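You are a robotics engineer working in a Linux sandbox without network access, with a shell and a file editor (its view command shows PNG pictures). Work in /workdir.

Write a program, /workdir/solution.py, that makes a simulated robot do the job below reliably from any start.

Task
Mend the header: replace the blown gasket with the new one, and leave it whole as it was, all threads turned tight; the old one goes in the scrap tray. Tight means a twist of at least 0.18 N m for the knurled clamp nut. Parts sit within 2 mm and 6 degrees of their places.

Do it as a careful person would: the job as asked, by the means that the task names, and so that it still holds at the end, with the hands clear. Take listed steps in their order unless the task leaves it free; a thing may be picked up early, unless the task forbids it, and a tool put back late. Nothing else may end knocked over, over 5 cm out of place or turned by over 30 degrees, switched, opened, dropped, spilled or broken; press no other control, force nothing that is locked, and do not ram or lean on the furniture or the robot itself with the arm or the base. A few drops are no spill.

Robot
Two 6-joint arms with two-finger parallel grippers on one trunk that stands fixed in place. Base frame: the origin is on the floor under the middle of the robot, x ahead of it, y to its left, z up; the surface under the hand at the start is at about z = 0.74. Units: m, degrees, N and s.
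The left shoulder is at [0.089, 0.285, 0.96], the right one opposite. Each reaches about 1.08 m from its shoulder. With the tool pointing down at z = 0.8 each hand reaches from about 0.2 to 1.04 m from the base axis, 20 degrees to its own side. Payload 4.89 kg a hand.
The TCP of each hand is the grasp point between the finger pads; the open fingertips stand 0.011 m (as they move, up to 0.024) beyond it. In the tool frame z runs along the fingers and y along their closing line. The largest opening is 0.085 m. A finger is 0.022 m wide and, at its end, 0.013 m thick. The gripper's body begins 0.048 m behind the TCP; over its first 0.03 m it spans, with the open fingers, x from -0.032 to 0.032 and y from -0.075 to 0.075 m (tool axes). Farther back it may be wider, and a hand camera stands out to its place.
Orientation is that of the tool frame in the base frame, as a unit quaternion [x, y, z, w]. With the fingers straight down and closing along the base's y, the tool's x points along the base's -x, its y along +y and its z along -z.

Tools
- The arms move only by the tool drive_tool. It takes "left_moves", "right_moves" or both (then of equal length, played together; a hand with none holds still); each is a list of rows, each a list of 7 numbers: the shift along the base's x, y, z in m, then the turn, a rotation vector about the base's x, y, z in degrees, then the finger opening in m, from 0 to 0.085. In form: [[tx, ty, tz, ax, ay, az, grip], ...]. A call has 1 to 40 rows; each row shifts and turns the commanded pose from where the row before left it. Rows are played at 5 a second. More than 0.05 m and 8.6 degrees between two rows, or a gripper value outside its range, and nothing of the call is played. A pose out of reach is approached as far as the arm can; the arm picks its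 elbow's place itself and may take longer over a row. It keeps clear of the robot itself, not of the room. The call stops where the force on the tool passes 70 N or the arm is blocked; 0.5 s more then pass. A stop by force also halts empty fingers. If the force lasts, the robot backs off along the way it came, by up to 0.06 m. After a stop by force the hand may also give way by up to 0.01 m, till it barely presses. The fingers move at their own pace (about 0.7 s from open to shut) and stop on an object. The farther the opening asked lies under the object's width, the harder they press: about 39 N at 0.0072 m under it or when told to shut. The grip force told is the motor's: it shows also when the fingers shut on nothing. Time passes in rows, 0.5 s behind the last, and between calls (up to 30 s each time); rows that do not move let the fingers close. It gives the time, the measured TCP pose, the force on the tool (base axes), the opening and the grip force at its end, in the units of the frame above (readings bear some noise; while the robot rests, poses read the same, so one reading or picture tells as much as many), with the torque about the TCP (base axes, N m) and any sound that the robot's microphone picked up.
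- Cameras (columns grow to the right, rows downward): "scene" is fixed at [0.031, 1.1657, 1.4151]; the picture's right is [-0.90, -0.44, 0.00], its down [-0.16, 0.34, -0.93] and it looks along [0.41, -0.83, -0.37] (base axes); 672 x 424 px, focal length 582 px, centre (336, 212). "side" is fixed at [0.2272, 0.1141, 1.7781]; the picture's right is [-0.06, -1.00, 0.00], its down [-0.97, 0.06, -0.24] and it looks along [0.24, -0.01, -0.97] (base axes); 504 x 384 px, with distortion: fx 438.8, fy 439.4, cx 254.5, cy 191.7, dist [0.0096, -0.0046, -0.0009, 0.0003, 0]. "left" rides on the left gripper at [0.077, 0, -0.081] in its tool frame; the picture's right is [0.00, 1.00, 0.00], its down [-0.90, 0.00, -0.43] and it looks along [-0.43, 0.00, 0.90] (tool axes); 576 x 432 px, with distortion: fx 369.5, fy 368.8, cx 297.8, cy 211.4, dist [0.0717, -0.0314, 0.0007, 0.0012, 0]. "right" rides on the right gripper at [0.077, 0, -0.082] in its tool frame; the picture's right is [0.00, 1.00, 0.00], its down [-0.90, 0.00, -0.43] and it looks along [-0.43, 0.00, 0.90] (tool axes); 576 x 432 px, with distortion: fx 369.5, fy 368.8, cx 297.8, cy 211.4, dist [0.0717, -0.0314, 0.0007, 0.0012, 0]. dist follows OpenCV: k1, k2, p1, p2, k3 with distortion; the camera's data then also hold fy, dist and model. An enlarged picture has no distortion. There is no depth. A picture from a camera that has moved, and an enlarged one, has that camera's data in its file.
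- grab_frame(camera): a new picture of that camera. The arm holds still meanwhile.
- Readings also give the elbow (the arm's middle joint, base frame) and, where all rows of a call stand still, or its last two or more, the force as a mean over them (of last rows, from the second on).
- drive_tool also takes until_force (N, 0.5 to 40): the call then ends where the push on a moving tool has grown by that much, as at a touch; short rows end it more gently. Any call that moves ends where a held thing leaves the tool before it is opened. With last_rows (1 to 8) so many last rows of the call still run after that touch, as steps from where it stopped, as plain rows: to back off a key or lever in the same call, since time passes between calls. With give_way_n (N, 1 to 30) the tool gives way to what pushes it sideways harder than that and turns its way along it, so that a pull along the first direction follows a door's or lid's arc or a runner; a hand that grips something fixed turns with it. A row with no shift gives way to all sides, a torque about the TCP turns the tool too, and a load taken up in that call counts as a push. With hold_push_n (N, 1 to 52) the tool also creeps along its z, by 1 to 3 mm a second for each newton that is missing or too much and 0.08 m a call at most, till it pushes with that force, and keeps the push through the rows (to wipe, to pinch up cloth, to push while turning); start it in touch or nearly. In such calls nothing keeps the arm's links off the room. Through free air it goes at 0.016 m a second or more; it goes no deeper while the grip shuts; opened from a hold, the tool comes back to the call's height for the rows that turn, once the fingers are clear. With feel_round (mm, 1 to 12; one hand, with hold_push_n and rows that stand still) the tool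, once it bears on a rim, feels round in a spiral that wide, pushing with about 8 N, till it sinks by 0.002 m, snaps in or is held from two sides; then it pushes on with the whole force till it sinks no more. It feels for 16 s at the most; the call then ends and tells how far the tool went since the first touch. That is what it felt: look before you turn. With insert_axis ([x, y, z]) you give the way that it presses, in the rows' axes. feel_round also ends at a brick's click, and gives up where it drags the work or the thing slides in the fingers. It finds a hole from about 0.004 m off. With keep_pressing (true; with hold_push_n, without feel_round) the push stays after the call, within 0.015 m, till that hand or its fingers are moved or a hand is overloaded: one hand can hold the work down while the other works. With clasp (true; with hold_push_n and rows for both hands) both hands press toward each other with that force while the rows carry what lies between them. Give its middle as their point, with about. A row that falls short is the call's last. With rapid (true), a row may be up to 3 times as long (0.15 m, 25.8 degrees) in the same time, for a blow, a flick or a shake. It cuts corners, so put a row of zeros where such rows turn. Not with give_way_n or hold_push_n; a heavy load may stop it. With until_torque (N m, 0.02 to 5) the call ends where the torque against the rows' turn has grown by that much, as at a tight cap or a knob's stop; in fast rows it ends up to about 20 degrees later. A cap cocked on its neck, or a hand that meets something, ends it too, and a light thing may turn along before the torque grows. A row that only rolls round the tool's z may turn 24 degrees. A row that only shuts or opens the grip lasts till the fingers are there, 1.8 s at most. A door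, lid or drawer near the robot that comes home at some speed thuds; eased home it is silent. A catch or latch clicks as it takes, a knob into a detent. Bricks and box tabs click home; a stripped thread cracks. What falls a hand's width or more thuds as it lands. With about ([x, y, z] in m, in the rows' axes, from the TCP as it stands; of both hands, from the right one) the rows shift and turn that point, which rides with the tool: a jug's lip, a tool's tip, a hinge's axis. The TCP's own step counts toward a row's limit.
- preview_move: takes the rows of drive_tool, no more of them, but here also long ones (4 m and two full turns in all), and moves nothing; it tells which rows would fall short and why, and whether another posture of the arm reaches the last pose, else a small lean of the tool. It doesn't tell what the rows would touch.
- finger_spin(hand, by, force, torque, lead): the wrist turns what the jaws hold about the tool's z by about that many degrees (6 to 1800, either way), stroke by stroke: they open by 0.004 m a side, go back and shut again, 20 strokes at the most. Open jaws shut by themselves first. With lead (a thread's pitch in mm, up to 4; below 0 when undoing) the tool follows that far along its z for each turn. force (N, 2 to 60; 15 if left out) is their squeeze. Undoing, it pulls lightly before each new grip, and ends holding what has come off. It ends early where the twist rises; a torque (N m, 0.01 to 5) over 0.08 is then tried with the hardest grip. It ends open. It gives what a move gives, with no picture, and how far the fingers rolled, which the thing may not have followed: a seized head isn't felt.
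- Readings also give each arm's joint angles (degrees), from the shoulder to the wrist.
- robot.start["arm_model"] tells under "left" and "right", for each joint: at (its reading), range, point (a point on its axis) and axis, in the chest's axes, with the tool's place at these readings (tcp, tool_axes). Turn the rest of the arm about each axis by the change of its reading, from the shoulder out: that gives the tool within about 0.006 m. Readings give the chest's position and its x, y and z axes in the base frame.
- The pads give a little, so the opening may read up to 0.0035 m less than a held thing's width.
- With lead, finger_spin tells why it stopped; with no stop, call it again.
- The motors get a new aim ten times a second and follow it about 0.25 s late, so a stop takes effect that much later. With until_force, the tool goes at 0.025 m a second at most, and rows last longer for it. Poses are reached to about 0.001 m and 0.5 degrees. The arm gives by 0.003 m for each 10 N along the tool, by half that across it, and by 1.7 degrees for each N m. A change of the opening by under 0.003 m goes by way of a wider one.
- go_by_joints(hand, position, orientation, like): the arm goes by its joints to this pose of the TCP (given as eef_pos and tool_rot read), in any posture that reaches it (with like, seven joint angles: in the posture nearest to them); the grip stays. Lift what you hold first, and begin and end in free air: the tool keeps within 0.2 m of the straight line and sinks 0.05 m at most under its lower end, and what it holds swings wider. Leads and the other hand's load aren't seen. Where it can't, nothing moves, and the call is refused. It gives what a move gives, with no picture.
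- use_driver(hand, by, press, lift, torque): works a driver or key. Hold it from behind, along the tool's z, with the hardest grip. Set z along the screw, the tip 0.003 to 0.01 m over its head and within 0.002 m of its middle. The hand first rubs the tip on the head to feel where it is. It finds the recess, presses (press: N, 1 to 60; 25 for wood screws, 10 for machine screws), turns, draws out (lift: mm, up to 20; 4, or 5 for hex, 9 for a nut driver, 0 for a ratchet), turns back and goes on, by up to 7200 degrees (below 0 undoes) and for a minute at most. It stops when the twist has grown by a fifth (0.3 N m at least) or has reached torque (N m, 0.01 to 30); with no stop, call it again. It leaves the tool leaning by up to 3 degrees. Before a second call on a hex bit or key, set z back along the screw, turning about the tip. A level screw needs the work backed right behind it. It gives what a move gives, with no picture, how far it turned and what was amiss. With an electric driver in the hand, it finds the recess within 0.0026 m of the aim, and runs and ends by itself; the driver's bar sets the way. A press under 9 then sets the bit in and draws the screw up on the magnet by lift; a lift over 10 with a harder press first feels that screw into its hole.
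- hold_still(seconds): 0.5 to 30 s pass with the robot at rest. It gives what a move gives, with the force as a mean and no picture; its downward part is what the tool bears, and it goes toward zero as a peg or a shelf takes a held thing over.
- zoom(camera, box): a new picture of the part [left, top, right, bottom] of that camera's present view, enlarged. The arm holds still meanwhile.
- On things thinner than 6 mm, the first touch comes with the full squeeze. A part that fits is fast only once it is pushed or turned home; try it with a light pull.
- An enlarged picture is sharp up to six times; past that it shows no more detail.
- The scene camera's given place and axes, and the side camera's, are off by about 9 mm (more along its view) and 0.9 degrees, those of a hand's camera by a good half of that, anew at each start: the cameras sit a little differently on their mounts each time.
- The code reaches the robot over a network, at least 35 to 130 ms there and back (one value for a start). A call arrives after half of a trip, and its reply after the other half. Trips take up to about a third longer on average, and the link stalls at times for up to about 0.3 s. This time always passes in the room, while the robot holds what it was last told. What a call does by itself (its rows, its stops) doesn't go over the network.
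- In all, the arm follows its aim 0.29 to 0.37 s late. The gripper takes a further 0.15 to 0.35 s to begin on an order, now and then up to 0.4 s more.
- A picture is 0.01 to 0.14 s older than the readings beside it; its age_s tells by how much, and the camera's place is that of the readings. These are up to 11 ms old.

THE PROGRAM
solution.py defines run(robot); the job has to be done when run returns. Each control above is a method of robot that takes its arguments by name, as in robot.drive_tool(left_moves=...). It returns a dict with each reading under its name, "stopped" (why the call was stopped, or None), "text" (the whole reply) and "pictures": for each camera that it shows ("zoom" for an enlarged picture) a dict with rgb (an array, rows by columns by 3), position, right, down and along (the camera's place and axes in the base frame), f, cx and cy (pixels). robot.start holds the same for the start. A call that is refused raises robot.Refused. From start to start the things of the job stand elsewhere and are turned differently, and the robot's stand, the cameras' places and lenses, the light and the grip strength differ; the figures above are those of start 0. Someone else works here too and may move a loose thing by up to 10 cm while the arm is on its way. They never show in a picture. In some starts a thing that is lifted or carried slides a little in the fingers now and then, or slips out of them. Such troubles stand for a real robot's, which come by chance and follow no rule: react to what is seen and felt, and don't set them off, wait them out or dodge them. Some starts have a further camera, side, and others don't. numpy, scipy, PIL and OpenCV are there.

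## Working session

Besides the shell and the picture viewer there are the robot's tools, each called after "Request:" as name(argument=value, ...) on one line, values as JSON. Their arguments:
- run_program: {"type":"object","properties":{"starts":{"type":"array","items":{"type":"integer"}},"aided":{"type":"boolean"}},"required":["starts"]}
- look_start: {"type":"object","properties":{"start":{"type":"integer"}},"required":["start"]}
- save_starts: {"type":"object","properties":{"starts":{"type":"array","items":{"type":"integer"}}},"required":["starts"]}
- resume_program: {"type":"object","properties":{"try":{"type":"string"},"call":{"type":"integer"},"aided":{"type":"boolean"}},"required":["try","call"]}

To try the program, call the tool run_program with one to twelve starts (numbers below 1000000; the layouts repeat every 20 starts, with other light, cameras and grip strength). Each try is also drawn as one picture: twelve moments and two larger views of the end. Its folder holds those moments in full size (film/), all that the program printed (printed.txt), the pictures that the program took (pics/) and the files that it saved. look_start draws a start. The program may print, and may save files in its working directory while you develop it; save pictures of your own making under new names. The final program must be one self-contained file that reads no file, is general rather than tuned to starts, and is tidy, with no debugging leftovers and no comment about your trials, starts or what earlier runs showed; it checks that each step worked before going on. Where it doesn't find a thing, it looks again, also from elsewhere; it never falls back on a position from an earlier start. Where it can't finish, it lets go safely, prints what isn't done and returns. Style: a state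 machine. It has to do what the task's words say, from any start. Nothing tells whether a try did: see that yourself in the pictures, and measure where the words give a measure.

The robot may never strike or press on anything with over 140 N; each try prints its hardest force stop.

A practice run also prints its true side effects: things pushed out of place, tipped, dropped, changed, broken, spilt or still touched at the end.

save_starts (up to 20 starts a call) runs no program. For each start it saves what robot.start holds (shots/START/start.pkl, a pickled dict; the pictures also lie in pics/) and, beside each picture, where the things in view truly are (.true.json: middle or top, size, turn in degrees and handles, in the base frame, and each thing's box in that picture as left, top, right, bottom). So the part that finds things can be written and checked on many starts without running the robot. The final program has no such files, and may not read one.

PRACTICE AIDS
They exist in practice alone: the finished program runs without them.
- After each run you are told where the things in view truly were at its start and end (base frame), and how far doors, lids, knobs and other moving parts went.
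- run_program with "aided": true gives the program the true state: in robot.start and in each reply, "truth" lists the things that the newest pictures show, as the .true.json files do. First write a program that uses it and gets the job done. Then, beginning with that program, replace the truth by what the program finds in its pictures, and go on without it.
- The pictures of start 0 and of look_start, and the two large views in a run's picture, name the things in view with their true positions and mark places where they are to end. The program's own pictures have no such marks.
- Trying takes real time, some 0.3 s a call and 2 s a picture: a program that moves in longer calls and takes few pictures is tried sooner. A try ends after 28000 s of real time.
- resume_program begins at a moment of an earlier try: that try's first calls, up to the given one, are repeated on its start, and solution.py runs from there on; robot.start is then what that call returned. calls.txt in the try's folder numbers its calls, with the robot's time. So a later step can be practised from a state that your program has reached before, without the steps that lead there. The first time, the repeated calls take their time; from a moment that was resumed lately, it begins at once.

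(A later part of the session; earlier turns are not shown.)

```bash
cd /workdir/dev; cat motion.py bench.py
```

```text
# ---------------------------------------------------------------- the arm

GIVE = 0.3 * MM  # how far the arm gives for each newton


class Trouble(Exception):
    """The job cannot be carried on."""


class Stopped(Trouble):
    """A move through free air did not get there."""


class Slipped(Exception):
    """What the hand held has left it."""


def hand_rotation(yaw, lean=0.0):
    """Fingers down, turned about the vertical and leant about their closing line."""
    return turn("z", yaw) * turn("y", lean) * DOWN


def lean_for(way):
    """The lean at which this direction, given in the tool's axes, points up."""
    return np.degrees(np.arctan2(way[0], -way[2]))


def lean_of(hand):
    return lean_for(hand.R.inv().apply(UP))


def upright(hand):
    """The same pose of the hand without its lean."""
    x, y, _ = hand.R.apply([0, 1, 0])
    return Pose(hand.p, hand_rotation(np.degrees(np.arctan2(-x, y))))


class Chain:
    """Kinematics of one arm, to know beforehand what it reaches."""

    def __init__(self, start, hand):
        model = start["arm_model"][hand]
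        axes, origin = np.array(start["chest axes"], float), np.array(start["chest position"])
        self.used = [i for i, (low, high) in enumerate(model["range"]) if high > low]
        self.at = np.radians(model["at"])[self.used]
        self.range = np.array(model["range"])[self.used]
        self.point = origin + np.array(model["point"])[self.used] @ axes
        self.axis = np.array(model["axis"])[self.used] @ axes
        self.tcp = origin + np.array(model["tcp"]) @ axes
        self.frame = (np.array(model["tool_axes"]) @ axes).T

    def forward(self, q):
        """The tool's place and axes, and the joints' places and axes."""
        R, t, points, axes = np.eye(3), np.zeros(3), [], []
        turns = Rot.from_rotvec(self.axis * (q - self.at)[:, None]).as_matrix()
        for point, axis, joint in zip(self.point, self.axis, turns):
            points.append(R @ point + t)
            axes.append(R @ axis)
            t, R = t + R @ (point - joint @ point), R @ joint
        p = R @ self.tcp + t
        return p, R @ self.frame, np.array(points), np.array(axes)

    def solve(self, pose, margin=3.0):
        """Joint angles for a pose, or None if it is not reached with some margin and the wrist high enough."""
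        q = self.at.copy()
        for _ in range(30):
            at, frame, points, axes = self.forward(q)
            miss = np.r_[pose.p - at, Rot.from_matrix(pose.R.as_matrix() @ frame.T).as_rotvec()]
            if np.abs(miss).max() < 1e-3:
                q = np.degrees(q)
                q[-1] = (q[-1] + 180) % 360 - 180
                inside = (q > self.range[:, 0] + margin) & (q < self.range[:, 1] - margin)
                return q if inside.all() and points[:-1, 2].min() > BENCH_Z + 0.135 else None
            J = np.hstack([np.cross(axes, at - points), axes]).T
            step = np.linalg.solve(J.T @ J + 1e-4 * np.eye(len(q)), J.T @ miss)
            q += step * min(1, 0.3 / max(np.abs(step[:-1]).max(), 1e-9))
        return None

    def heading(self, q):
        """The hand's turn about the vertical, not wrapped round."""
        return q[0] * self.axis[0, 2] + q[-1] * self.axis[-1, 2]


class Arm:
    """One arm: keeps track of the commanded pose (aim) and moves to absolute ones."""

    def __init__(self, robot, hand):
        self.robot, self.hand = robot, hand
        self.chain = Chain(robot.start, hand)
        self.reply = robot.start
        self.grip = min(0.085, self.read("opening"))
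        self.aim = self.pose
        self.loaded = False

    def read(self, name):
        return self.reply[f"{self.hand}_{name}"]

    @property
    def pose(self):
        return Pose(self.read("eef_pos"), Rot.from_quat(self.read("tool_rot")))

    @property
    def joints(self):
        return np.array(self.read("joint angles"))[self.chain.used]

    @property
    def holding(self):
        return self.read("grasp_force") > 8 and self.read("opening") > self.grip + 0.003

    def reaches(self, pose):
        return self.chain.solve(pose) is not None

    def drive(self, rows, **options):
        """Plays rows; returns why they were stopped, or None."""
        rows = np.array(rows, float)
        self.grip = rows[-1, 6]
        for first in range(0, len(rows), 40):
            part, start = rows[first:first + 40], self.aim
            self.reply = self.robot.drive_tool(**{f"{self.hand}_moves": part.tolist()}, **options)
            stopped, way, R = self.reply["stopped"], part[:, :3].sum(0), start.R
            for row in part:
                R = Rot.from_rotvec(row[3:6], degrees=True) * R
            self.aim = Pose(start.p + way, R)
            if not stopped and ("short by" in self.reply["text"] or np.linalg.norm(self.aim.p - self.pose.p) > 0.012):
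                stopped = "fell short"
            if stopped and "row's line" in stopped and way.any() and np.abs(part[:, 3:6]).sum() < 0.5:
                self.aim = Pose(start.p + way * np.dot(self.pose.p - start.p, way) / np.dot(way, way), start.R)
            elif stopped:
                self.aim = self.pose
            if self.loaded and not self.holding:
                raise Slipped
            if stopped:
                return stopped
        return None

    def still(self, grip=None):
        return [[0, 0, 0, 0, 0, 0, self.grip if grip is None else grip]]

    def rows_to(self, goal, step, pace=8):
        """Rows of a straight move, in which the wrist turns the way that stays within its range; none if out of reach."""
        way, yaw, tilt = goal.p - self.aim.p, 0.0, (self.aim.R.inv() * goal.R).as_rotvec()
        if np.linalg.norm(tilt) > 0.1:
            q = self.chain.solve(goal, 0)
            if q is None:
                return []
            yaw = self.chain.heading(q) - self.chain.heading(self.joints)
            tilt = (self.aim.R.inv() * turn("z", -yaw) * goal.R).as_rotvec()
        n = int(np.ceil(max(1, np.linalg.norm(way) / step, (abs(yaw) + np.degrees(np.linalg.norm(tilt))) / pace)))
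        turned = [turn("z", yaw * i / n) * self.aim.R * Rot.from_rotvec(tilt * i / n) for i in range(n + 1)]
        return [[*way / n, *(b * a.inv()).as_rotvec(degrees=True), self.grip] for a, b in zip(turned, turned[1:])]

    def gets_to(self, over, z):
        """Whether the arm can go to a pose, and from there straight down to a height, without meeting the robot."""
        rows = self.rows_to(over, 0.15, 45)
        down = [[0, 0, z - over.p[2], 0, 0, 0, self.grip]]
        return bool(rows) and "short" not in self.robot.preview_move(**{f"{self.hand}_moves": np.array(rows + down).tolist()})["text"]

    def move(self, goal, step=0.04, rest=0, **options):
        """A straight move; returns why it was stopped, or None."""
        rows = self.rows_to(goal, step)
        return self.drive(rows + self.still() * rest, **options) if rows else "out of reach"

    def go(self, goal, step=0.04, rest=0):
        """A move through free air."""
        stopped = self.move(goal, step, rest)
        if stopped:
            raise Stopped(f"a move was stopped ({stopped})")
        if rest > 1:
            self.aim = Pose(self.pose.p, self.aim.R)

    def feel(self, z, force, step=0.002):
        """Goes up or down to a height; true if it met something on the way."""
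        return bool(self.move(self.aim.raised(z - self.pose.p[2]), step, until_force=force))

    def wipe(self, way, force):
        """Presses on what it touches and moves level, till that runs into something."""
        self.go(self.aim.raised(-force * GIVE))
        self.move(Pose(self.aim.p + way, self.aim.R), 0.003, until_force=2 * force)

    def settle(self, point, level=False):
        """Takes out what the joints' friction leaves of a move; if level, sideways only."""
        for _ in range(3):
            miss = (point - self.pose.p) * [1, 1, not level]
            if np.linalg.norm(miss) < 0.0006:
                break
            self.drive([[*0.7 * miss, 0, 0, 0, self.grip]])

    def roll(self, degrees, lead=0.0, grip=None, pace=23.5):
        """Rows that turn the hand about the vertical, following a thread of this lead."""
        n = int(np.ceil(max(1, abs(degrees) / pace)))
        return [[0, 0, lead * degrees / 360 / n, 0, 0, degrees / n, self.grip if grip is None else grip]] * n

    def wrist_room(self, sense):
        """Degrees that the wrist can still turn about the vertical in this sense."""
        way = sense * self.chain.axis[-1, 2]
        return abs(self.chain.range[-1][int(way > 0)]) - 8 - way * self.joints[-1]

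    def open(self, opening):
        self.loaded = False
        self.drive(self.still(opening))

    def shut(self, opening):
        """Shuts the fingers; true if they hold something."""
        self.drive(self.still(opening))
        return self.holding

    def tighten(self, torque):
        """Turns the nut between the fingers on; true if its twist rose to the torque."""
        self.reply = self.robot.finger_spin(hand=self.hand, by=200, lead=PITCH / MM, torque=torque)
        self.aim, self.grip = self.pose, min(0.085, self.read("opening"))
        return "torque asked" in (self.reply["stopped"] or "")


# ---------------------------------------------------------------- the bench

def clearance(points, things):
    """How far each point is from the nearest of these things (shape and pose), up to 3 cm."""
    room = np.full(points.shape[:-1], 0.03)
    for shape, pose in things:
        near = np.linalg.norm(points - pose.p, axis=-1) < shape.size + 0.03
        room[near] = np.minimum(room[near], shape.distance(pose.inv().apply(points[near])))
    return room


class Bench:
    """A map of the bare wood round the header; all else, but for the gap to the robot, counts as rising steeply from its rim."""

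    CELL, HALF = 0.005, 90

    def __init__(self, centre, views, standing):
        self.centre, self.corner = centre, centre - np.array([1, 1, 0]) * self.CELL * self.HALF
        steps = np.arange(2 * self.HALF + 1) * self.CELL
        self.grid = np.stack(np.meshgrid(steps, steps, [0], indexing="ij"), -1)[:, :, 0] + self.corner
        bare, other = np.zeros((2, len(steps), len(steps)), bool)
        for view in views:
            seen, wood = view.behind(standing).shows(self.grid), view.colour("wood", self.grid) > 0.2
            bare |= seen & wood
            other |= seen & ~wood
        under = clearance(self.grid, standing) < 0.012
        patches, _ = ndimage.label(ndimage.binary_opening(ndimage.binary_closing(bare & ~other | under), iterations=2))
        wood = patches == patches[self.HALF, self.HALF]
        free = wood.copy()
        free[:np.argmax(wood.sum(1) > wood.sum(1).max() / 2) + 1] = True
        self.from_rim = ndimage.distance_transform_edt(ndimage.binary_fill_holes(wood)) * self.CELL
        self.beyond = (ndimage.distance_transform_edt(~free) - ndimage.distance_transform_edt(free)) * self.CELL
        self.blocked = []

    def cells(self, points):
        return tuple(np.moveaxis(np.clip(np.round((points - self.corner) / self.CELL).astype(int), 0, 2 * self.HALF), -1, 0)[:2])

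    def inland(self, points):
        """How far points are inside the rim of the bare wood."""
        return self.from_rim[self.cells(points)]

    def room(self, points, standing):
        """How far a set of points keeps from everything but the bare wood."""
        beyond, height = self.beyond[self.cells(points)], points[..., 2] - self.corner[2]
        rim = np.maximum(-beyond, (height - 0.015 - 1.5 * beyond) / 1.8)
        return np.minimum(rim, clearance(points, standing + self.blocked)).min(-1)

    def crowding(self, points, standing):
        """How closely a set of points is hemmed in by things and by the rim."""
        room = np.minimum(self.room(points[:, None], standing), self.inland(points))
        return np.mean((0.03 - room) ** 3)

    def spots(self, thing, hand, yaws, standing):
        """Poses on the bench at which the points of a thing and of the hand have room, the best first."""
        places = self.grid[::2, ::2].reshape(-1, 3)
        places = places[(self.inland(places) > 0.03) & (self.room(places[:, None], standing) > 0.015)]
        remote = 0.03 * np.linalg.norm(places - self.centre, axis=1) - 0.25 * np.minimum(self.inland(places), 0.09)
        found = []
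        for rank, yaw in enumerate(yaws):
            points = places[:, None] + turn("z", yaw).apply(np.vstack([thing, hand]))
            room = np.minimum(self.room(points, standing), self.inland(points[:, :len(thing)]).min(1))
            cost = remote - np.minimum(room, 0.02) + 0.002 * rank / len(yaws)
            found += [(cost[i], i, yaw) for i in np.flatnonzero(room > 0.006)]
        return (Pose(places[i], turn("z", yaw)) for _, i, yaw in sorted(found))
```

```bash
cd /workdir/dev; cat geo.py shapes.py
```

```text
"""Mends the header: nuts, yoke and casting off, the blown gasket to the scrap tray, the new one on, all back and tight.

The left hand does the work and its camera all the looking. Things are found by fitting their outlines to pictures.
"""
from collections import namedtuple
from contextlib import suppress
from copy import copy
from itertools import chain, islice, product

import numpy as np
import cv2
from scipy import ndimage
from scipy.optimize import least_squares
from scipy.spatial.transform import Rotation as Rot

MM = 0.001
UP = np.array([0.0, 0.0, 1.0])
DOWN = Rot.from_quat([0, 1, 0, 0])


# ---------------------------------------------------------------- geometry

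def turn(axis, degrees):
    return Rot.from_euler(axis, degrees, degrees=True)


def unit(v):
    return v / np.linalg.norm(v, axis=-1, keepdims=True)


class Pose:
    """A place and an orientation."""

    def __init__(self, p=(0, 0, 0), R=Rot.identity()):
        self.p, self.R = np.array(p, float), R

    def __mul__(self, other):
        return Pose(self.apply(other.p), self.R * other.R)

    def inv(self):
        return Pose(-self.R.inv().apply(self.p), self.R.inv())

    def apply(self, points):
        return np.asarray(points) @ self.R.as_matrix().T + self.p

    def raised(self, dz):
        return Pose(self.p + UP * dz, self.R)

    def nudged(self, step, axes):
        """Shifted along and turned about these axes (mm, degrees)."""
        return Pose(self.p + axes.apply(step[:3]) * MM, Rot.from_rotvec(axes.apply(step[3:]), degrees=True) * self.R)

    def turned(self, R, about):
        return Pose(about + R.apply(self.p - about), R * self.R)

    def apart(self, other):
        return np.linalg.norm(self.p - other.p)

    def angle(self, other):
        return np.degrees((self.R * other.R.inv()).magnitude())

    @property
    def yaw(self):
        x = self.R.apply([1, 0, 0])
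        return np.degrees(np.arctan2(x[1], x[0]))

    @property
    def tilt(self):
        return np.degrees(np.arccos(np.clip(self.R.apply(UP)[2], -1, 1)))


def outline(circles, spacing=2.0):
    """Evenly spaced points round the convex hull of circles (x, y, radius)."""
    angle = np.linspace(0, 2 * np.pi, 96, endpoint=False)
    points = np.vstack([[x, y] + r * np.c_[np.cos(angle), np.sin(angle)] for x, y, r in circles])
    hull = points[cv2.convexHull(points.astype(np.float32), returnPoints=False).ravel()]
    hull = np.vstack([hull, hull[:1]])
    way = np.r_[0, np.cumsum(np.linalg.norm(np.diff(hull, axis=0), axis=1))]
    at = np.linspace(0, way[-1], max(20, int(way[-1] / spacing)), endpoint=False)
    return np.c_[np.interp(at, way, hull[:, 0]), np.interp(at, way, hull[:, 1])]


def rounded_box(a, b, r, x=0, y=0):
    return [(x + i * (a - r), y + j * (b - r), r) for i in (-1, 1) for j in (-1, 1)]


def ring(circles, z, spacing=2.0):
    """Rows of point, tangent and radius (none) along a level outline; drawn in mm, given in m."""
    xy = outline(circles, spacing)
    along = unit(np.roll(xy, -1, 0) - np.roll(xy, 1, 0))
    return np.c_[xy * MM, np.full(len(xy), z * MM), along, np.zeros((len(xy), 2))]


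def flanks(line, radius):
    """The two outlines of a round rod that runs along a line."""
    return np.vstack([np.c_[line[:, :6], np.full(len(line), side * radius * MM)] for side in (-1, 1)])


class Prism:
    """An upright convex body: the hull of some circles between two heights (mm)."""

    def __init__(self, circles, low, high):
        self.circles, self.low, self.high = circles, low, high
        angle = np.linspace(0, 2 * np.pi, 24, endpoint=False)
        sides = np.c_[np.cos(angle), np.sin(angle)]
        reach = np.max([sides @ [x, y] + r for x, y, r in circles], axis=0)
        self.normals = np.vstack([np.c_[sides, np.zeros(24)], UP, -UP])
        self.limits = np.r_[reach, high, -low] * MM

    def rims(self, spacing=2.0):
        return np.vstack([ring(self.circles, z, spacing) for z in (self.low, self.high)])

    def core(self):
        """Points deep inside the body."""
        points = ring(self.circles, (self.low + self.high) / 2, 10)[:, :3]
        return (points + points.mean(0)) / 2

    def flanks(self):
        (x, y, radius), = self.circles
        return flanks(np.array([[x * MM, y * MM, z * MM, *UP] for z in np.arange(self.low + 1, self.high, 2)]), radius)

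    def distance(self, points):
        return (points @ self.normals.T - self.limits).max(-1)

    def hides(self, points, eye, grown):
        """Which points lie in or behind the body, seen from the eye."""
        room = self.limits + grown - points @ self.normals.T
        rate = (eye - points) @ self.normals.T
        at = room / np.where(np.abs(rate) < 1e-9, 1e-9, rate)
        enter = np.where(rate < -1e-9, at, 0).max(-1)
        leave = np.where(rate >= -1e-9, at, 1).min(-1)
        return enter < leave


class Shape:
    """What a thing looks like: solid bodies, edges, and patches of known colour."""

    def __init__(self, bodies, edges, paint=(), period=180):
        self.bodies, self.edges, self.period = bodies, np.vstack(edges), period
        self.points = np.vstack([body.rims(6) for body in bodies])[:, :3]
        self.core = np.vstack([body.core() for body in bodies])
        self.middle = self.points.mean(0)
        self.size = np.linalg.norm(self.points, axis=1).max()
        self.paint = [(colour, points[:, :3]) for colour, points in paint]

    def bottom(self, pose):
        return pose.apply(self.points)[:, 2].min()

    def top(self, pose):
        return pose.apply(self.points)[:, 2].max()

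    def distance(self, points):
        return np.min([body.distance(points) for body in self.bodies], axis=0)

    def edges_from(self, eye):
        """Points and tangents of the edges that are in sight from there."""
        points, along, radius = np.split(self.edges, [3, 6], axis=1)
        across = np.cross(along, unit(eye - points))
        sine = np.linalg.norm(across, axis=1)
        points = points + radius * across / np.maximum(sine, 1e-6)[:, None]
        seen = (sine > 0.35) & ~self.hides(points, eye)
        return points[seen], along[seen]

    def hides(self, points, eye, grown=-0.7 * MM):
        return np.any([body.hides(points, eye, grown) for body in self.bodies], axis=0)


# ---------------------------------------------------------------- the things of the job
# Drawn in mm, with the origin in the middle of the underside and x along the line of the studs.

BENCH_Z = 0.74
STUDS = (-35, 35)
SEAT, STUD_TOP, PITCH = 30 * MM, 90 * MM, 1.25 * MM


def lozenge(middle, end):
    return [(0, 0, middle)] + [(x, 0, end) for x in STUDS]


def holes(radius, *heights, at=STUDS):
    return [ring([(x, 0, radius)], z, 1.0) for x in at for z in heights]


def gasket_shape(colour):
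    sheet = Prism(lozenge(22, 13), 0, 2)
    return Shape([sheet], [ring(sheet.circles, 2), *holes(4.4, 2), *holes(7.7, 2, at=[0])],
                 [(colour, ring(lozenge(17, 9), 2, 5))])


def loop(z, beyond=30, aside=0):
    """A line along the casting's copper loop."""
    line = ring(rounded_box(9 + aside, 30 + aside, 9 + aside, y=42.5), z)
    return line[line[:, 1] > beyond * MM]


def copper(z, beyond):
    """Where the loop shows its colour: either side of the highlight along its middle."""
    return "copper", np.vstack([loop(z, beyond, aside)[::2] for aside in (-2, 2)])


def casting_shape():
    flange, boss = Prism(lozenge(19.8, 10.8), 0.2, 8.7), Prism([(0, 0, 14)], 8.7, 31.7)
    tube = Prism(rounded_box(12, 33, 11, y=43), 17.5, 18.5)
    return Shape([flange, boss, tube], [flange.rims(), boss.rims(), boss.flanks(), flanks(loop(18), 3.3), *holes(4.8, 0.2, 8.7)],
                 [copper(18, 16)], 360)


def yoke_shape():
    bar = Prism(rounded_box(45.9, 12, 3), 25, 33.6)
    legs = [Prism([(x, 0, 9)], 0, 25) for x in STUDS]
    return Shape([bar, *legs], [bar.rims(), *[ring(leg.circles, 0) for leg in legs], *[leg.flanks() for leg in legs],
                                *holes(4.6, 0, 33.6)], [("blue", ring(rounded_box(43, 8, 2), 29.5, 5))])


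def nut_shape():
    body, collar = Prism([(0, 0, 12.45)], 5, 16.1), Prism([(0, 0, 8)], 0, 5)
    return Shape([body, collar], [body.rims(1.5), body.flanks(), ring(collar.circles, 0, 1.5), collar.flanks(),
                                  *holes(4.5, 0, 16, at=[0])], [("brass", ring([(0, 0, 9.5)], 11))], 1)


def tray_shape():
    rim = rounded_box(69, 49, 7)
    walls = ([Prism(rounded_box(66, 1.5, 1, y=y), 0, 21.5) for y in (-47.5, 47.5)]
             + [Prism(rounded_box(1.5, 46, 1, x=x), 0, 21.5) for x in (-67.5, 67.5)])
    return Shape([Prism(rim, 0, 3), *walls], [ring(rim, 21.5, 4)],
                 [("red", ring(rounded_box(a, a - 20, 5), 22, 12)) for a in (64, 45)])


def base_shape():
    """The fixed part of the header: plate, seat, studs and feed pipe."""
    bodies = [Prism(rounded_box(75, 42, 1), 0, 10), Prism(lozenge(20, 11), 10, 29),
              *[Prism([(x, 0, 4)], 29, 90) for x in STUDS], Prism([(-30, 29, 5), (-100, 29, 5)], 0, 26)]
    return Shape(bodies, [bodies[0].rims()])


def header_shape():
    """The header when it is whole."""
    plate, bar = Prism(rounded_box(75, 42, 1), 0, 10), Prism(rounded_box(46, 12, 3), 66, 75)
    nuts = [Prism([(x, 0, 12.4)], 75, 91) for x in STUDS]
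    others = [Prism(lozenge(22, 13), 10, 41), Prism([(0, 0, 14)], 41, 66)] + [Prism([(x, 0, 9)], 41, 66) for x in STUDS]
    return Shape([plate, bar, *nuts, *others],
                 [ring(plate.circles, 10, 4), bar.rims(3), *[ring(nut.circles, 91, 1.5) for nut in nuts], *holes(4.5, 91)],
                 [("blue", ring(rounded_box(18, 8, 2), 75)), copper(50, 30)], 360)


def gripper(opening):
    """The two fingers, their knuckles and the palm, in the tool's frame."""
    side, tip = opening / MM / 2, fingertip(opening) / MM
    bodies = [Prism(rounded_box(a, b, 1, y=way * (side + b + gap)), low, high) for way in (-1, 1)
              for a, b, gap, low, high in ((11, 6.5, 0, -30, tip), (19, 22, 3, -70, tip - 48))]
    bodies.append(Prism(rounded_box(32, 45, 1), -78, -48))
    return Shape(bodies, [body.rims(8) for body in bodies])


def fingertip(opening):
    """How far the fingertips stand beyond the TCP."""
    return np.interp(opening, [0.026, 0.044, 0.056, 0.085], [23.7, 22, 19.6, 11]) * MM


def block(low, high, spacing):
    """Points that fill a box; drawn in mm, given in m."""
    sides = [np.linspace(a, b, int(np.ceil((b - a) / spacing)) + 1) for a, b in zip(low, high)]
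    return np.stack(np.meshgrid(*sides), -1).reshape(-1, 3) * MM


def finger_points(opening):
    side, tip = opening / MM / 2, fingertip(opening) / MM
    points = np.vstack([block((-11, side, z), (11, side + 13, z), 8) for z in (tip, tip - 15, tip - 30)])
    return np.vstack([points, points * [1, -1, 1]])


def hand_points(opening):
    """The knuckles, the gripper's body, the camera and the wrist, in the tool's frame."""
    side = opening / MM / 2 + 33
    return np.vstack([block((-15, -side, -22), (15, side, -22), 15), block((-32, -68, -78), (32, 68, -48), 22),
                      block((55, -22, -105), (100, 22, -66), 20), block((-40, -40, -280), (40, 40, -110), 40)])


HEADER, BASE = header_shape(), base_shape()
REST = Shape([Prism(rounded_box(46, 31, 1), 0, 8), Prism(rounded_box(24, 12, 1), 8, 17)], [ring(rounded_box(45, 30, 1), 8)])
REST_TOP, TRAY_FLOOR = 18 * MM, 4 * MM
PAD = 16 * MM  # how far beyond the TCP the pads take a part

# A kind of part: its shape; how high over its underside the TCP holds it; the opening before and in the grip;
# the height of its place on the header; the ways it can lie (roll, pitch, height over the bench);
# and other places to grip it by, when it has fallen (point, and the axis along which the fingers close).
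Kind = namedtuple("Kind", "shape hold wide tight seat lies handles")
FLAT = ((0, 0, 0), (0, 0, REST_TOP), (0, 0, SEAT))
NUT = Kind(nut_shape(), 28 * MM, 0.039, 0.008, 75 * MM, ((0, 0, 0), (50, 0, 0), (90, 0, 0), (180, 0, 0)),
           (((0, 0, 10.5), 0), ((0, 0, 8), 2)))
YOKE = Kind(yoke_shape(), 47.5 * MM, 0.04, 0.001, 41 * MM, ((0, 0, 0), (84, 0, 0), (180, 0, 0)),
            (((35, 0, 5.5), 0), ((-35, 0, 5.5), 0), ((0, 0, 29), 1), ((33, 0, 29), 1), ((0, 0, 29), 2)))
CASTING = Kind(casting_shape(), 47.5 * MM, 0.042, 0.014, 32 * MM, ((0, 0, 0), (104, -14, 0), (104, 14, 0), (180, 0, 0)),
               (((0, 32, 18), 0), ((0, 0, 25), 0)))
OLD_GASKET = Kind(gasket_shape("rust"), 15 * MM, 0.056, 0.036, SEAT, FLAT, ())
NEW_GASKET = Kind(gasket_shape("green"), 16 * MM, 0.056, 0.036, SEAT, FLAT, ())
TRAY = Kind(tray_shape(), None, None, None, None, FLAT[:1], ())
```

```bash
cd /workdir/dev; cat see.py; cat drops.py; cat hook.py
```

```text
# ---------------------------------------------------------------- pictures

WOOD = np.array([0.26, -0.32])
# Each colour's shades: log(red / green) and log(blue / green) as against the bench's, and how far they may stray.
COLOURS = {"wood": [(0, 0, 0.1, 0.12)], "green": [(-0.68, 0.08, 0.25, 0.25)], "blue": [(-0.6, 0.78, 0.3, 0.3)],
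           "red": [(0.7, 0.26, 0.45, 0.25)], "copper": [(0.32, -0.12, 0.2, 0.2), (0.48, -0.38, 0.18, 0.2)],
           "rust": [(0.04, 0.21, 0.17, 0.13)], "steel": [(-0.26, 0.38, 0.14, 0.14)],
           "brass": [(-0.24, -0.05, 0.13, 0.2), (-0.12, -0.16, 0.12, 0.15), (-0.02, -0.28, 0.14, 0.17), (0.14, -0.6, 0.12, 0.28)]}
FINE = (1.3, 0.8, 0.8)
Sighting = namedtuple("Sighting", "pose support")


def best_of(sightings):
    return max(filter(None, sightings), key=lambda seen: seen.support, default=None)


def sample(image, uv):
    uv = uv.astype(np.float32)
    return cv2.remap(image, uv[..., 0], uv[..., 1], cv2.INTER_LINEAR, borderMode=cv2.BORDER_REPLICATE)


def camera_pose(picture):
    axes = np.array([picture["right"], picture["down"], picture["along"]], float).T
    return Pose(picture["position"], Rot.from_matrix(axes))


def hidden(points, eye, screens):
    """Which points lie behind one of these things (shape and pose)."""
    backs = [(shape, pose.inv()) for shape, pose in screens]
    return np.any([shape.hides(back.apply(points), back.apply(eye), 0.7 * MM) for shape, back in backs], axis=0)


class View:
    """A picture of the hand camera, and the things known to stand in the way in it."""

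    def __init__(self, picture, hand, opening, mount, wood):
        self.rgb, self.hand = np.ascontiguousarray(picture["rgb"]), hand
        self.lens = np.array([[picture["f"], 0, picture["cx"] - 0.5],
                              [0, picture.get("fy", picture["f"]), picture["cy"] - 0.5], [0, 0, 1.0]])
        self.distortion = np.array(picture.get("dist", np.zeros(5)), float)
        smooth = cv2.GaussianBlur(self.rgb.astype(np.float32) / 255, (0, 0), 0.7)
        self.lab = cv2.cvtColor(smooth, cv2.COLOR_RGB2Lab) * np.float32([1, 1.5, 1.5])
        self.tint = np.log((smooth[..., ::2] + 0.02) / (smooth[..., 1:2] + 0.02))
        self.tint[smooth[..., :2].min(-1) > 0.94] = wood + COLOURS["brass"][0][:2]  # polished brass glares white
        self.wood = wood
        self.screens = [(gripper(opening), hand)]
        self.set_mount(mount)

    def set_mount(self, mount):
        camera = self.hand * mount
        self.eye, self.axes = camera.p, camera.R.as_matrix()

    def project(self, points):
        q = (points - self.eye) @ self.axes
        x, y = np.moveaxis(np.clip(q[..., :2] / np.maximum(q[..., 2:], 1e-3), -1.2, 1.2), -1, 0)
        k1, k2, p1, p2, k3 = self.distortion
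        r2 = x * x + y * y
        gain = 1 + r2 * (k1 + r2 * (k2 + r2 * k3))
        bent = np.stack([x * gain + 2 * p1 * x * y + p2 * (r2 + 2 * x * x),
                         y * gain + 2 * p2 * x * y + p1 * (r2 + 2 * y * y)], -1)
        return bent * self.lens.diagonal()[:2] + self.lens[:2, 2]

    def rays(self, pixels):
        """Lines of sight in the camera's own axes."""
        xy = cv2.undistortPoints(np.reshape(pixels, (-1, 1, 2)).astype(float), self.lens, self.distortion)[:, 0]
        return np.c_[xy, np.ones(len(xy))]

    def inside(self, uv):
        return ((uv > 4) & (uv < np.array(self.rgb.shape[1::-1]) - 5)).all(-1)

    def behind(self, things):
        """The same picture, with these things (shape and pose) known to be in the way too."""
        view = copy(self)
        view.screens = self.screens + things
        return view

    def shows(self, points):
        return self.inside(self.project(points)) & ~hidden(points, self.eye, self.screens)

    def tinted(self, name, tint):
        """How well tints match a colour, from 0 to 1."""
        stray = np.min([(((tint - self.wood - shade[:2]) / shade[2:]) ** 2).sum(-1) for shade in COLOURS[name]], axis=0)
        return 1 / (1 + stray ** 3)

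    def colour(self, name, points):
        """How well the picture has this colour at these points."""
        uv = self.project(points).reshape(-1, points.shape[-2], 2)
        return (self.inside(uv) * self.tinted(name, sample(self.tint, uv))).reshape(points.shape[:-1])

    def patches(self, name, pixels):
        """Lines of sight to the patches of a colour that have about this radius, the fullest first."""
        match = ndimage.gaussian_filter(self.tinted(name, self.tint) ** 4, 0.7 * pixels, mode="constant")
        peaks = np.argwhere((match == ndimage.maximum_filter(match, int(2 * pixels))) & (match > 0.2 * match.max()))
        peaks = peaks[np.argsort(-match[tuple(peaks.T)])]
        return [self.axes @ self.rays(peak[::-1])[0] for peak in peaks]

    def painted(self, shape, pose):
        """How well a thing in this pose has its colours."""
        seen = [(name, points[self.shows(pose.apply(points))]) for name, points in shape.paint]
        matches = [self.colour(name, pose.apply(points)) for name, points in seen if len(points) > 2]
        return float(np.concatenate(matches).mean()) if matches else 0.0

    def edge_maps(self, grid):
        """For eight directions on a level grid, how clearly an edge runs that way."""
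        uv = self.project(grid)
        gx, gy = [cv2.Sobel(sample(self.lab, uv), cv2.CV_32F, *order) / 4 for order in ((0, 1), (1, 0))]
        xx, xy, yy = (gx * gx).sum(-1), (gx * gy).sum(-1), (gy * gy).sum(-1)
        weight = (self.inside(uv) / (xx + yy + 1e-6) / (xx + yy + 7.0 ** 2)).astype(np.float32)
        ways = [(float(np.cos(a)), float(np.sin(a))) for a in np.arange(8) * np.pi / 8]
        return [cv2.GaussianBlur(cv2.dilate((s * s * xx - 2 * s * c * xy + c * c * yy) ** 2 * weight, np.ones((2, 2))), (3, 3), 0)
                for c, s in ways]

    def match_edges(self, shape, pose, reach):
        """Looks across each edge of a shape for the picture's nearest strong one.

        Gives the shape's points, their normals and the matches in the picture, and the matches' strengths (0 to 1).
        """
        points, tangents = shape.edges_from(pose.inv().apply(self.eye))
        seen = self.shows(pose.apply(points))
        if not seen.any():
            return np.zeros((0, 3)), np.zeros((0, 2)), np.zeros((0, 2)), np.zeros(0)
        uv = self.project(pose.apply(points[seen]))
        along = unit(self.project(pose.apply(points[seen] + MM * tangents[seen])) - uv)
        normal = along[:, ::-1] * [1, -1]
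        reach = max(1.5, reach * self.lens[0, 0] / np.linalg.norm(pose.p - self.eye))
        steps = np.arange(-int(2 * reach) - 3, int(2 * reach) + 4) / 2
        line = uv[:, None] + steps[:, None] * normal[:, None]
        profile = sum(sample(self.lab, line + aside * along[:, None]) for aside in (-1.2, 0, 1.2)) / 3
        slope = np.linalg.norm(profile[:, 4:] - profile[:, :-4], axis=-1)
        before, here, after, steps = slope[:, :-2], slope[:, 1:-1], slope[:, 2:], steps[3:-3]
        strength = here ** 2 / (here ** 2 + 4.0 ** 2) * ((here >= before) & (here > after))
        best = np.arange(len(uv)), (np.sqrt(here) * strength * np.exp(-(steps / reach) ** 2)).argmax(1)
        fine = (before - after)[best] / np.minimum((before - 2 * here + after)[best], -1e-6) / 4
        return points[seen], normal, uv + (steps[best[1]] + np.clip(fine, -0.25, 0.25))[:, None] * normal, strength[best]


def calibrate(views, mount):
    """How the camera really sits on the hand, from features seen in several pictures; and how many agree."""
    sift = cv2.SIFT_create(1500, contrastThreshold=0.008, enable_precise_upscale=True)
    found = [sift.detectAndCompute(cv2.cvtColor(view.rgb, cv2.COLOR_RGB2GRAY), None) for view in views]
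    rays = [view.rays([point.pt for point in points]) for view, (points, _) in zip(views, found)]
    pairs = []
    for i in range(len(views)):
        for j in range(i):
            alike = [a for a, b in cv2.BFMatcher().knnMatch(found[i][1], found[j][1], k=2) if a.distance < 0.7 * b.distance]
            if len(alike) > 8 and np.linalg.norm(views[i].eye - views[j].eye) > 0.01:
                pairs.append((views[i], views[j], rays[i][[m.queryIdx for m in alike]], rays[j][[m.trainIdx for m in alike]]))

    def misses(step):
        for view in views:
            view.set_mount(mount.nudged(step, mount.R))
        out = []
        for one, other, a, b in pairs:
            base = other.eye - one.eye
            line_a, line_b = np.cross(b @ other.axes.T, base) @ one.axes, np.cross(base, a @ one.axes.T) @ other.axes
            out.append((a * line_a).sum(1) / np.hypot(np.hypot(*line_a.T[:2]), np.hypot(*line_b.T[:2])))
        return np.concatenate(out) * views[0].lens[0, 0]

    step = np.zeros(6)
    for pixels in (8, 3, 1, 0.4):
        step = least_squares(misses, step, loss="cauchy", f_scale=pixels, x_scale=[1, 1, 1, 0.2, 0.2, 0.2]).x
    return mount.nudged(step, mount.R), int((np.abs(misses(step)) < 1).sum())


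def fit(views, shape, start, freedom, reaches=(3, 3, 2, 2, *FINE), axes=Rot.identity()):
    """Fits a shape's edges to pictures; freedom is how far the pose may be off along and about the axes (mm, degrees).

    Gives the pose and the share of the edges that the pictures bear out.
    """
    step, freedom = np.zeros(6), np.maximum(freedom, 1e-3)
    for reach in reaches:
        pose = start.nudged(step, axes)
        nearby = [start.nudged(step + 0.01 * way, axes) for way in np.eye(6)]
        rows = []
        for view in views:
            points, normal, found, strength = view.match_edges(shape, pose, reach * MM)
            size = np.linalg.norm(pose.p - view.eye) / view.lens[0, 0] / MM
            miss, *moved = [((found - view.project(at.apply(points))) * normal).sum(1) * size for at in (pose, *nearby)]
            rows.append(np.c_[miss, (miss - np.array(moved)).T / 0.01, strength, np.full(len(miss), size)])
        rows = np.vstack(rows)
        if len(rows) < 0.15 * len(shape.edges):
            return Sighting(start, 0.0)
        miss, J, strength, size = rows[:, 0], rows[:, 1:7], rows[:, 7], rows[:, 8]
        change = np.zeros(6)
        for _ in range(4):
            weight = strength / (1 + ((miss - J @ change) / (0.35 * reach)) ** 2)
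            change = np.linalg.solve((J.T * weight) @ J + np.diag(4 / freedom ** 2), (J.T * weight) @ miss - 4 * step / freedom ** 2)
        step = step + change
    borne_out = np.abs(miss - J @ change) < np.maximum(0.6, size)
    return Sighting(start.nudged(step, axes), float(np.mean(strength * borne_out)))


def sweep(view, shape, lying, half, count):
    """The likeliest poses of a thing that lies as given, but turned anyhow and up to half (m) away."""
    cell = max(1.5 * MM, half / 150)
    n, pad = int(half / cell), int(shape.size / cell) + 4
    steps = np.arange(-n - pad, n + pad + 1) * cell
    ground = np.stack(np.meshgrid(steps, steps, [0], indexing="ij"), -1)[:, :, 0] + lying.p
    maps = {}

    def layer(z, kind):
        level = round(z / 0.004)
        key = level, kind if kind in COLOURS else None
        if key not in maps:
            grid = ground + UP * level * 0.004
            maps[key] = view.colour(kind, grid).astype(np.float32) if key[1] else view.edge_maps(grid)
        return maps[key] if key[1] else maps[key][kind]

    paint = [(name, point) for name, points in shape.paint for point in points]
    paint = paint[::1 + len(paint) // 30]
    best, best_yaw = np.zeros((2, 2 * n + 1, 2 * n + 1), np.float32)
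    for yaw in np.arange(0, shape.period if lying.tilt % 180 < 1 else 360, np.degrees(min(0.3, 2.5 * cell / shape.size))):
        R = turn("z", yaw) * lying.R
        edges = np.hstack(shape.edges_from(R.inv().apply(view.eye - lying.p)))
        edges = edges[::1 + len(edges) // 130]
        along = R.apply(edges[:, 3:])
        ways = np.round(np.arctan2(along[:, 1], along[:, 0]) * 8 / np.pi).astype(int) % 8
        score = np.ones_like(best)
        for kinds, points, floor in ((ways.tolist(), edges[:, :3], 0), ([name for name, _ in paint], [p for _, p in paint], 0.3)):
            total = np.zeros_like(best)
            for kind, (x, y, z) in zip(kinds, R.apply(points)):
                i, j = pad + round(x / cell), pad + round(y / cell)
                total += layer(z, kind)[i:i + 2 * n + 1, j:j + 2 * n + 1]
            score *= floor + total / len(kinds)
        best_yaw[score > best] = yaw
        best = np.maximum(best, score)
    peaks = np.argwhere(best == ndimage.maximum_filter(best, int(0.03 / cell)))
    peaks = peaks[np.argsort(-best[tuple(peaks.T)])[:count]]
    return [Pose(ground[i + pad, j + pad], turn("z", best_yaw[i, j]) * lying.R) for i, j in peaks if best[i, j] > 0.15]


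def tumble(view, shape, point, count):
    """The likeliest poses, in any orientation, of a thing whose paint has its middle near this point."""
    (colour, paint), = shape.paint
    cell, n, distance = max(MM, shape.size / 35), 8, np.linalg.norm(view.eye - point)
    facing, pad = Pose(point, Rot.align_vectors(view.eye - point, UP)[0]), int(1.5 * shape.size / cell)
    steps = np.arange(-pad - n, pad + n + 1) * cell
    grid = facing.apply(np.stack(np.meshgrid(steps, steps, [0], indexing="ij"), -1)[:, :, 0])
    maps = np.float32([*view.edge_maps(grid), view.colour(colour, grid)])
    windows = np.lib.stride_tricks.sliding_window_view(maps, (2 * n + 1, 2 * n + 1), axis=(1, 2))
    spins = np.arange(0, 2 * np.pi, 2.5 * cell / shape.size)[:, None]

    def response(kinds, points):
        xy = (points[:, 0] + 1j * points[:, 1]) / (1 - points[:, 2] / distance) * np.exp(1j * spins) / cell + pad * (1 + 1j)
        i, j = np.clip(np.round([xy.real, xy.imag]), 0, 2 * pad).astype(int)
        return windows[kinds, i, j].mean(1)

    found = []
    for pitch in range(-80, 81, 16) if shape.period > 1 else [0]:
        for roll in np.linspace(0, 360, int(23 * np.cos(np.radians(pitch))), endpoint=False):
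            side = Pose(R=turn("xy", (roll, pitch))) * Pose(-(2 * paint.mean(0) + shape.middle) / 3)
            points, along = shape.edges_from(side.inv().apply(UP * distance))
            if len(points) < 0.15 * len(shape.edges):
                continue
            some, along = slice(None, None, 1 + len(points) // 90), side.R.apply(along)
            ways = np.round((np.arctan2(along[some, 1], along[some, 0]) + spins) * 8 / np.pi).astype(int) % 8
            covered = len(np.unique(np.round(side.apply(paint)[:, :2] / 0.004), axis=0))
            score = response(ways, side.apply(points[some])) * response(8, side.apply(paint)) * np.sqrt(covered)
            k, i, j = np.unravel_index(score.argmax(), score.shape)
            found.append((score.max(), facing * Pose([(i - n) * cell, (j - n) * cell, 0], turn("z", np.degrees(spins[k, 0]))) * side))
    return sorted(found, key=lambda pair: -pair[0])[:count]


def track(view, shape, expected, freedom, axes=Rot.identity()):
    """Fits a shape near where it is expected, starting afresh from all round while that fits better."""
    ways = np.diag(freedom)[np.greater(freedom, 2)]
    seen = fit([view], shape, expected, freedom, axes=axes)
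    for _ in range(4):
        other = best_of(fit([view], shape, seen.pose.nudged(size * way, axes), freedom, (3, 2, 1.3, 0.8), axes)
                        for size in (0.6, -0.6, 1.4, -1.4) for way in ways if seen.support < 0.8)
        if not other or other.support < seen.support + 0.02:
            break
        seen = other
    return fit([view], shape, seen.pose, freedom, FINE, axes)
DROP={'max':4,'any':0.15,'yoke':0.45,'casting':0.35,'old gasket':0.5,'new gasket':0.5,'way':(0.04,0.25)}


# ================= development hooks (not part of the final program)
import json as _json, pickle as _pickle, traceback as _tb
_NAMES={'new gasket':'new gasket','old gasket':'blown gasket','casting':'header casting','yoke':'clamp yoke','first nut':'knurled clamp nut','second nut':'knurled clamp nut','scrap tray':'scrap tray'}
_HALF={'new gasket':(0,0,1),'old gasket':(0,0,1),'casting':(0,29,16.5),'yoke':(0,0,17),'first nut':(0,0,8),'second nut':(0,0,8),'scrap tray':(0,0,4)}
class _Proxy:
    def __init__(s,robot): s._r=robot; s.start=robot.start; s.Refused=robot.Refused; s.log=[]; s.n=0; s.t=0; s.job=None; s.truth={}; s.state=''; s.trace=open('trace.txt','w'); s.calls=0; s.states={}
    def say(s,*a): print('%.0f'%s.t,'#%d'%s.calls,*a,file=s.trace,flush=True)
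    def __getattr__(s,name):
        f=getattr(s._r,name)
        def g(**k):
            r=f(**k); s.t=r.get('t',s.t); j=s.job; s.calls+=1
            for nm in set(_NAMES.values()):
                c=[t for t in r.get('truth') or [] if t['name']==nm]
                if c: s.truth[nm]=c
            if name=='grab_frame':
                s.n+=1; p=dict(r['pictures'][k['camera']]); h=j.arm.pose
                p.update(tcp=h.p,quat=h.R.as_quat(),truth=r.get('truth'),opening=j.arm.read('opening'),mount=[*j.mount.p,*j.mount.R.as_quat()],wood=j.wood)
                p['rgb']=cv2.imencode('.png',p['rgb'])[1]
                tag='p%03d_%s_%s'%(s.n,s.state.replace('_',''),j.part.name.replace(' ','') if j.part else ''); _pickle.dump(p,open(tag+'.pkl','wb')); s.say('  pic',tag)
            elif name=='preview_move':
                s.prev=s.__dict__.get('prev',0)+1
                if 'short' in r['text']: s.say('    preview',r['text'][22:110])
            elif 'left_eef_pos' in r:
                s.log.append(dict(t=s.t,n=s.calls,call=name,state=s.state,pos=r['left_eef_pos'],quat=r['left_tool_rot'],F=r['left_wrist_force'],T=r['left_ft_torque'],op=r['left_opening'],gf=r['left_grasp_force'],stopped=r['stopped'],sound=r.get('sound'),truth=[(t['name'],t.get('centre') or t.get('top'),t['yaw'],t.get('tilt')) for t in r.get('truth') or [] if t['name'] in _NAMES.values()]))
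                if r['stopped']: s.say('  stop',r['left_eef_pos'],r['left_wrist_force'],r['left_ft_torque'],r['stopped'].split('): ')[-1][:60])
                if r.get('sound'): s.say('  SOUND',r['sound']); print('SOUND',s.t,r['sound'])
            return r
        return g
    def err(s,part):
        if not part or not part.pose: return ''
        out='at %s yaw %.1f tilt %.1f'%(np.round(part.pose.p*1e3,1),part.pose.yaw,part.pose.tilt)
        mid=part.pose.apply(np.array(_HALF[part.name])*MM); T=[(np.array(t.get('centre') or t['top']),t) for t in s.truth.get(_NAMES[part.name],[])]
        if T:
            c,raw=min(T,key=lambda t:np.linalg.norm(t[0]-mid)); per=part.shape.period
            out+=' err %s %.1f tilt %s'%(np.round((mid-c)*1e3,1),(part.pose.yaw-raw['yaw']+per/2)%per-per/2,raw.get('tilt'))
        return out
def _pp(p): return None if p is None else [*p.p,*p.R.as_quat()]
def _up(a): return None if a is None else Pose(a[:3],Rot.from_quat(a[3:]))
def _dump(j):
    return dict(header=_pp(j.header),mount=_pp(j.mount),wood=list(j.wood),rest=_pp(j.rest),parts=[(p.name,_pp(p.place),_pp(p.pose),_pp(p.spot)) for p in j.parts],steps=[(p.name,g) for p,g in j.steps])
def _bench(j): return {k:np.asarray(v).astype(np.float16 if k in('from_rim','beyond') else float).tolist() for k,v in j.bench.__dict__.items() if k in('centre','corner','from_rim','beyond')}
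def _restore(j,d):
    j.header,j.mount,j.wood,j.rest=_up(d['header']),_up(d['mount']),np.array(d['wood']),_up(d['rest'])
    j.parts=[Part(n,k,_up(a),_up(b)) for (n,a,b,c),k in zip(d['parts'],(NUT,NUT,YOKE,CASTING,OLD_GASKET,NEW_GASKET,TRAY))]
    for p,q in zip(j.parts,d['parts']): p.spot=_up(q[3])
    j.old,j.tray=j.parts[4],j.parts[6]; by={p.name:p for p in j.parts}; j.steps=[(by[n],g) for n,g in d['steps']]
    b=j.bench=Bench.__new__(Bench); b.__dict__.update({k:np.array(v) for k,v in d['bench'].items()}); b.blocked=[]
    st=np.arange(2*b.HALF+1)*b.CELL; b.grid=np.stack(np.meshgrid(st,st,[0],indexing='ij'),-1)[:,:,0]+b.corner
    j.part,j.goal=j.steps[0]
def run(robot):
    np.set_printoptions(suppress=True)
    R=_Proxy(robot); seq=[]
    if RESUME:
        import base64,zlib
        saved=_json.loads(zlib.decompress(base64.b64decode(RESUME[min(RESUME,key=lambda t:abs(t-robot.start['t']))])))
        R.start={**robot.start,'arm_model':saved['arm_model'],'pictures':{'left':dict(position=[0,0,0],right=[1,0,0],down=[0,1,0],along=[0,0,1],rgb=np.zeros(1))}}
        if 'left_eef_pos' not in R.start: R.start.update({k:v for k,v in robot.hold_still(seconds=0.5).items() if k!='pictures'})
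    job=R.job=Job(R)
    if RESUME:
        _restore(job,saved)
        def resumed():
            job.arm.drive(job.arm.still()); job.search(job.part,job.look()); return EXPERIMENT(job,R) if EXPERIMENT else job.find
        job.find_header=resumed
    rng=np.random.default_rng(int(abs(sum(R.start['left_eef_pos']))*1e4)+int(R.start['pictures']['left']['rgb'].sum()%1000)); asked=[]
    A=job.arm; drive0=A.drive; plan={'at':None,'n':0}
    def arm_drop():
        nm=job.part.name; plan['at']=None
        if plan['n']<DROP.get('max',0) and list(asked).count(nm)<2 and rng.random()<DROP.get((nm,job.goal),DROP.get(nm,DROP.get('any',0))): plan['at']=rng.uniform(*DROP.get('way',(0.04,0.3)))
    def drive(rows,**o):
        rows=np.array(rows,float)
        if A.loaded and plan['at'] is not None:
            way=np.cumsum(np.linalg.norm(rows[:,:3],axis=1)); k=np.searchsorted(way,plan['at']); plan['at']-=way[-1]
            if k<len(rows):
                k=max(0,k-2); rows=rows[:k+4].copy(); rows[k:,6]=min(0.085,A.read('opening')+0.008); A.loaded=False; plan['at']=None; plan['n']+=1; asked.append(job.part.name)
                drive0(rows,**o); drive0(A.still()*2); R.say('  DROP',job.part.name,np.round(A.pose.p,3)); seq.append('drop'); raise Slipped
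        return drive0(rows,**o)
    A.drive=drive
    def wrap(name):
        f=getattr(job,name)
        def g(*a,**k):
            R.state=name; R.say(name.upper(),job.part.name if job.part else '',job.goal,R.err(job.part)); seq.append(name)
            if name=='lift': arm_drop()
            if name=='find': R.states[R.calls]=_dump(job)
            return f(*a,**k)
        setattr(job,name,g)
    for name in STATES: wrap(name)
    def note(name):
        f=getattr(job,name)
        def g(*a,**k):
            r=f(*a,**k)
            if name=='see_hold': R.say('  hold',r,np.round(job.held.p*1e3,1),R.err(job.part))
            elif name=='thread_on': R.say('  thread_on',r)
            else: R.say('  '+name,getattr(a[0] if a else None,'name',''),R.err(a[0]) if a else '')
            seq.append(name); return r
        setattr(job,name,g)
    for name in ('see_hold','search','shed_gasket','thread_on'): note(name)
    bg=job.best_grip
    def best_grip():
        g=bg(); R.say('  grip %s cost %.0f yaw %.0f lean %.0f'%(g.use,g.cost,upright(g.hand).yaw-180,lean_of(g.hand)),np.round(g.hand.p*1e3)); return g
    job.best_grip=best_grip
    sa=job.spot_askew
    def spot_askew(v,p):
        r=sa(v,p); R.say('  askew',r and round(r.support,2)); return r
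    job.spot_askew=spot_askew
    _fit=fit
    def spy(views,shape,start,freedom,*a,**k):
        r=_fit(views,shape,start,freedom,*a,**k)
        if (not a or a[0] is FINE) and r[1]>0.45 and len(views)==1: R.say('    fit %.2f paint %.2f'%(r[1],views[0].painted(shape,r[0])),np.round(r[0].p*1e3,1),'tilt %.0f'%r[0].tilt)
        return r
    globals()['fit']=spy
    try: job.run()
    except Exception: print(_tb.format_exc()[-900:])
    finally:
        if job.bench: _json.dump(dict(states=R.states,bench=_bench(job)),open('states.json','w'))
        _json.dump(R.log,open('log.json','w')); print('t %.0f previews %d'%(R.t,R.__dict__.get('prev',0)),{k:seq.count(k) for k in ('find','drop','recover','set_right','drag','back_off')})
STATES=('find_header','measure_header','survey_bench','find','grasp','lift','lay_down','scrap','set_right','drag','put_on','unscrew','screw_down','recover','back_off','finish')
DROP={}
RESUME={}; EXPERIMENT=None
```

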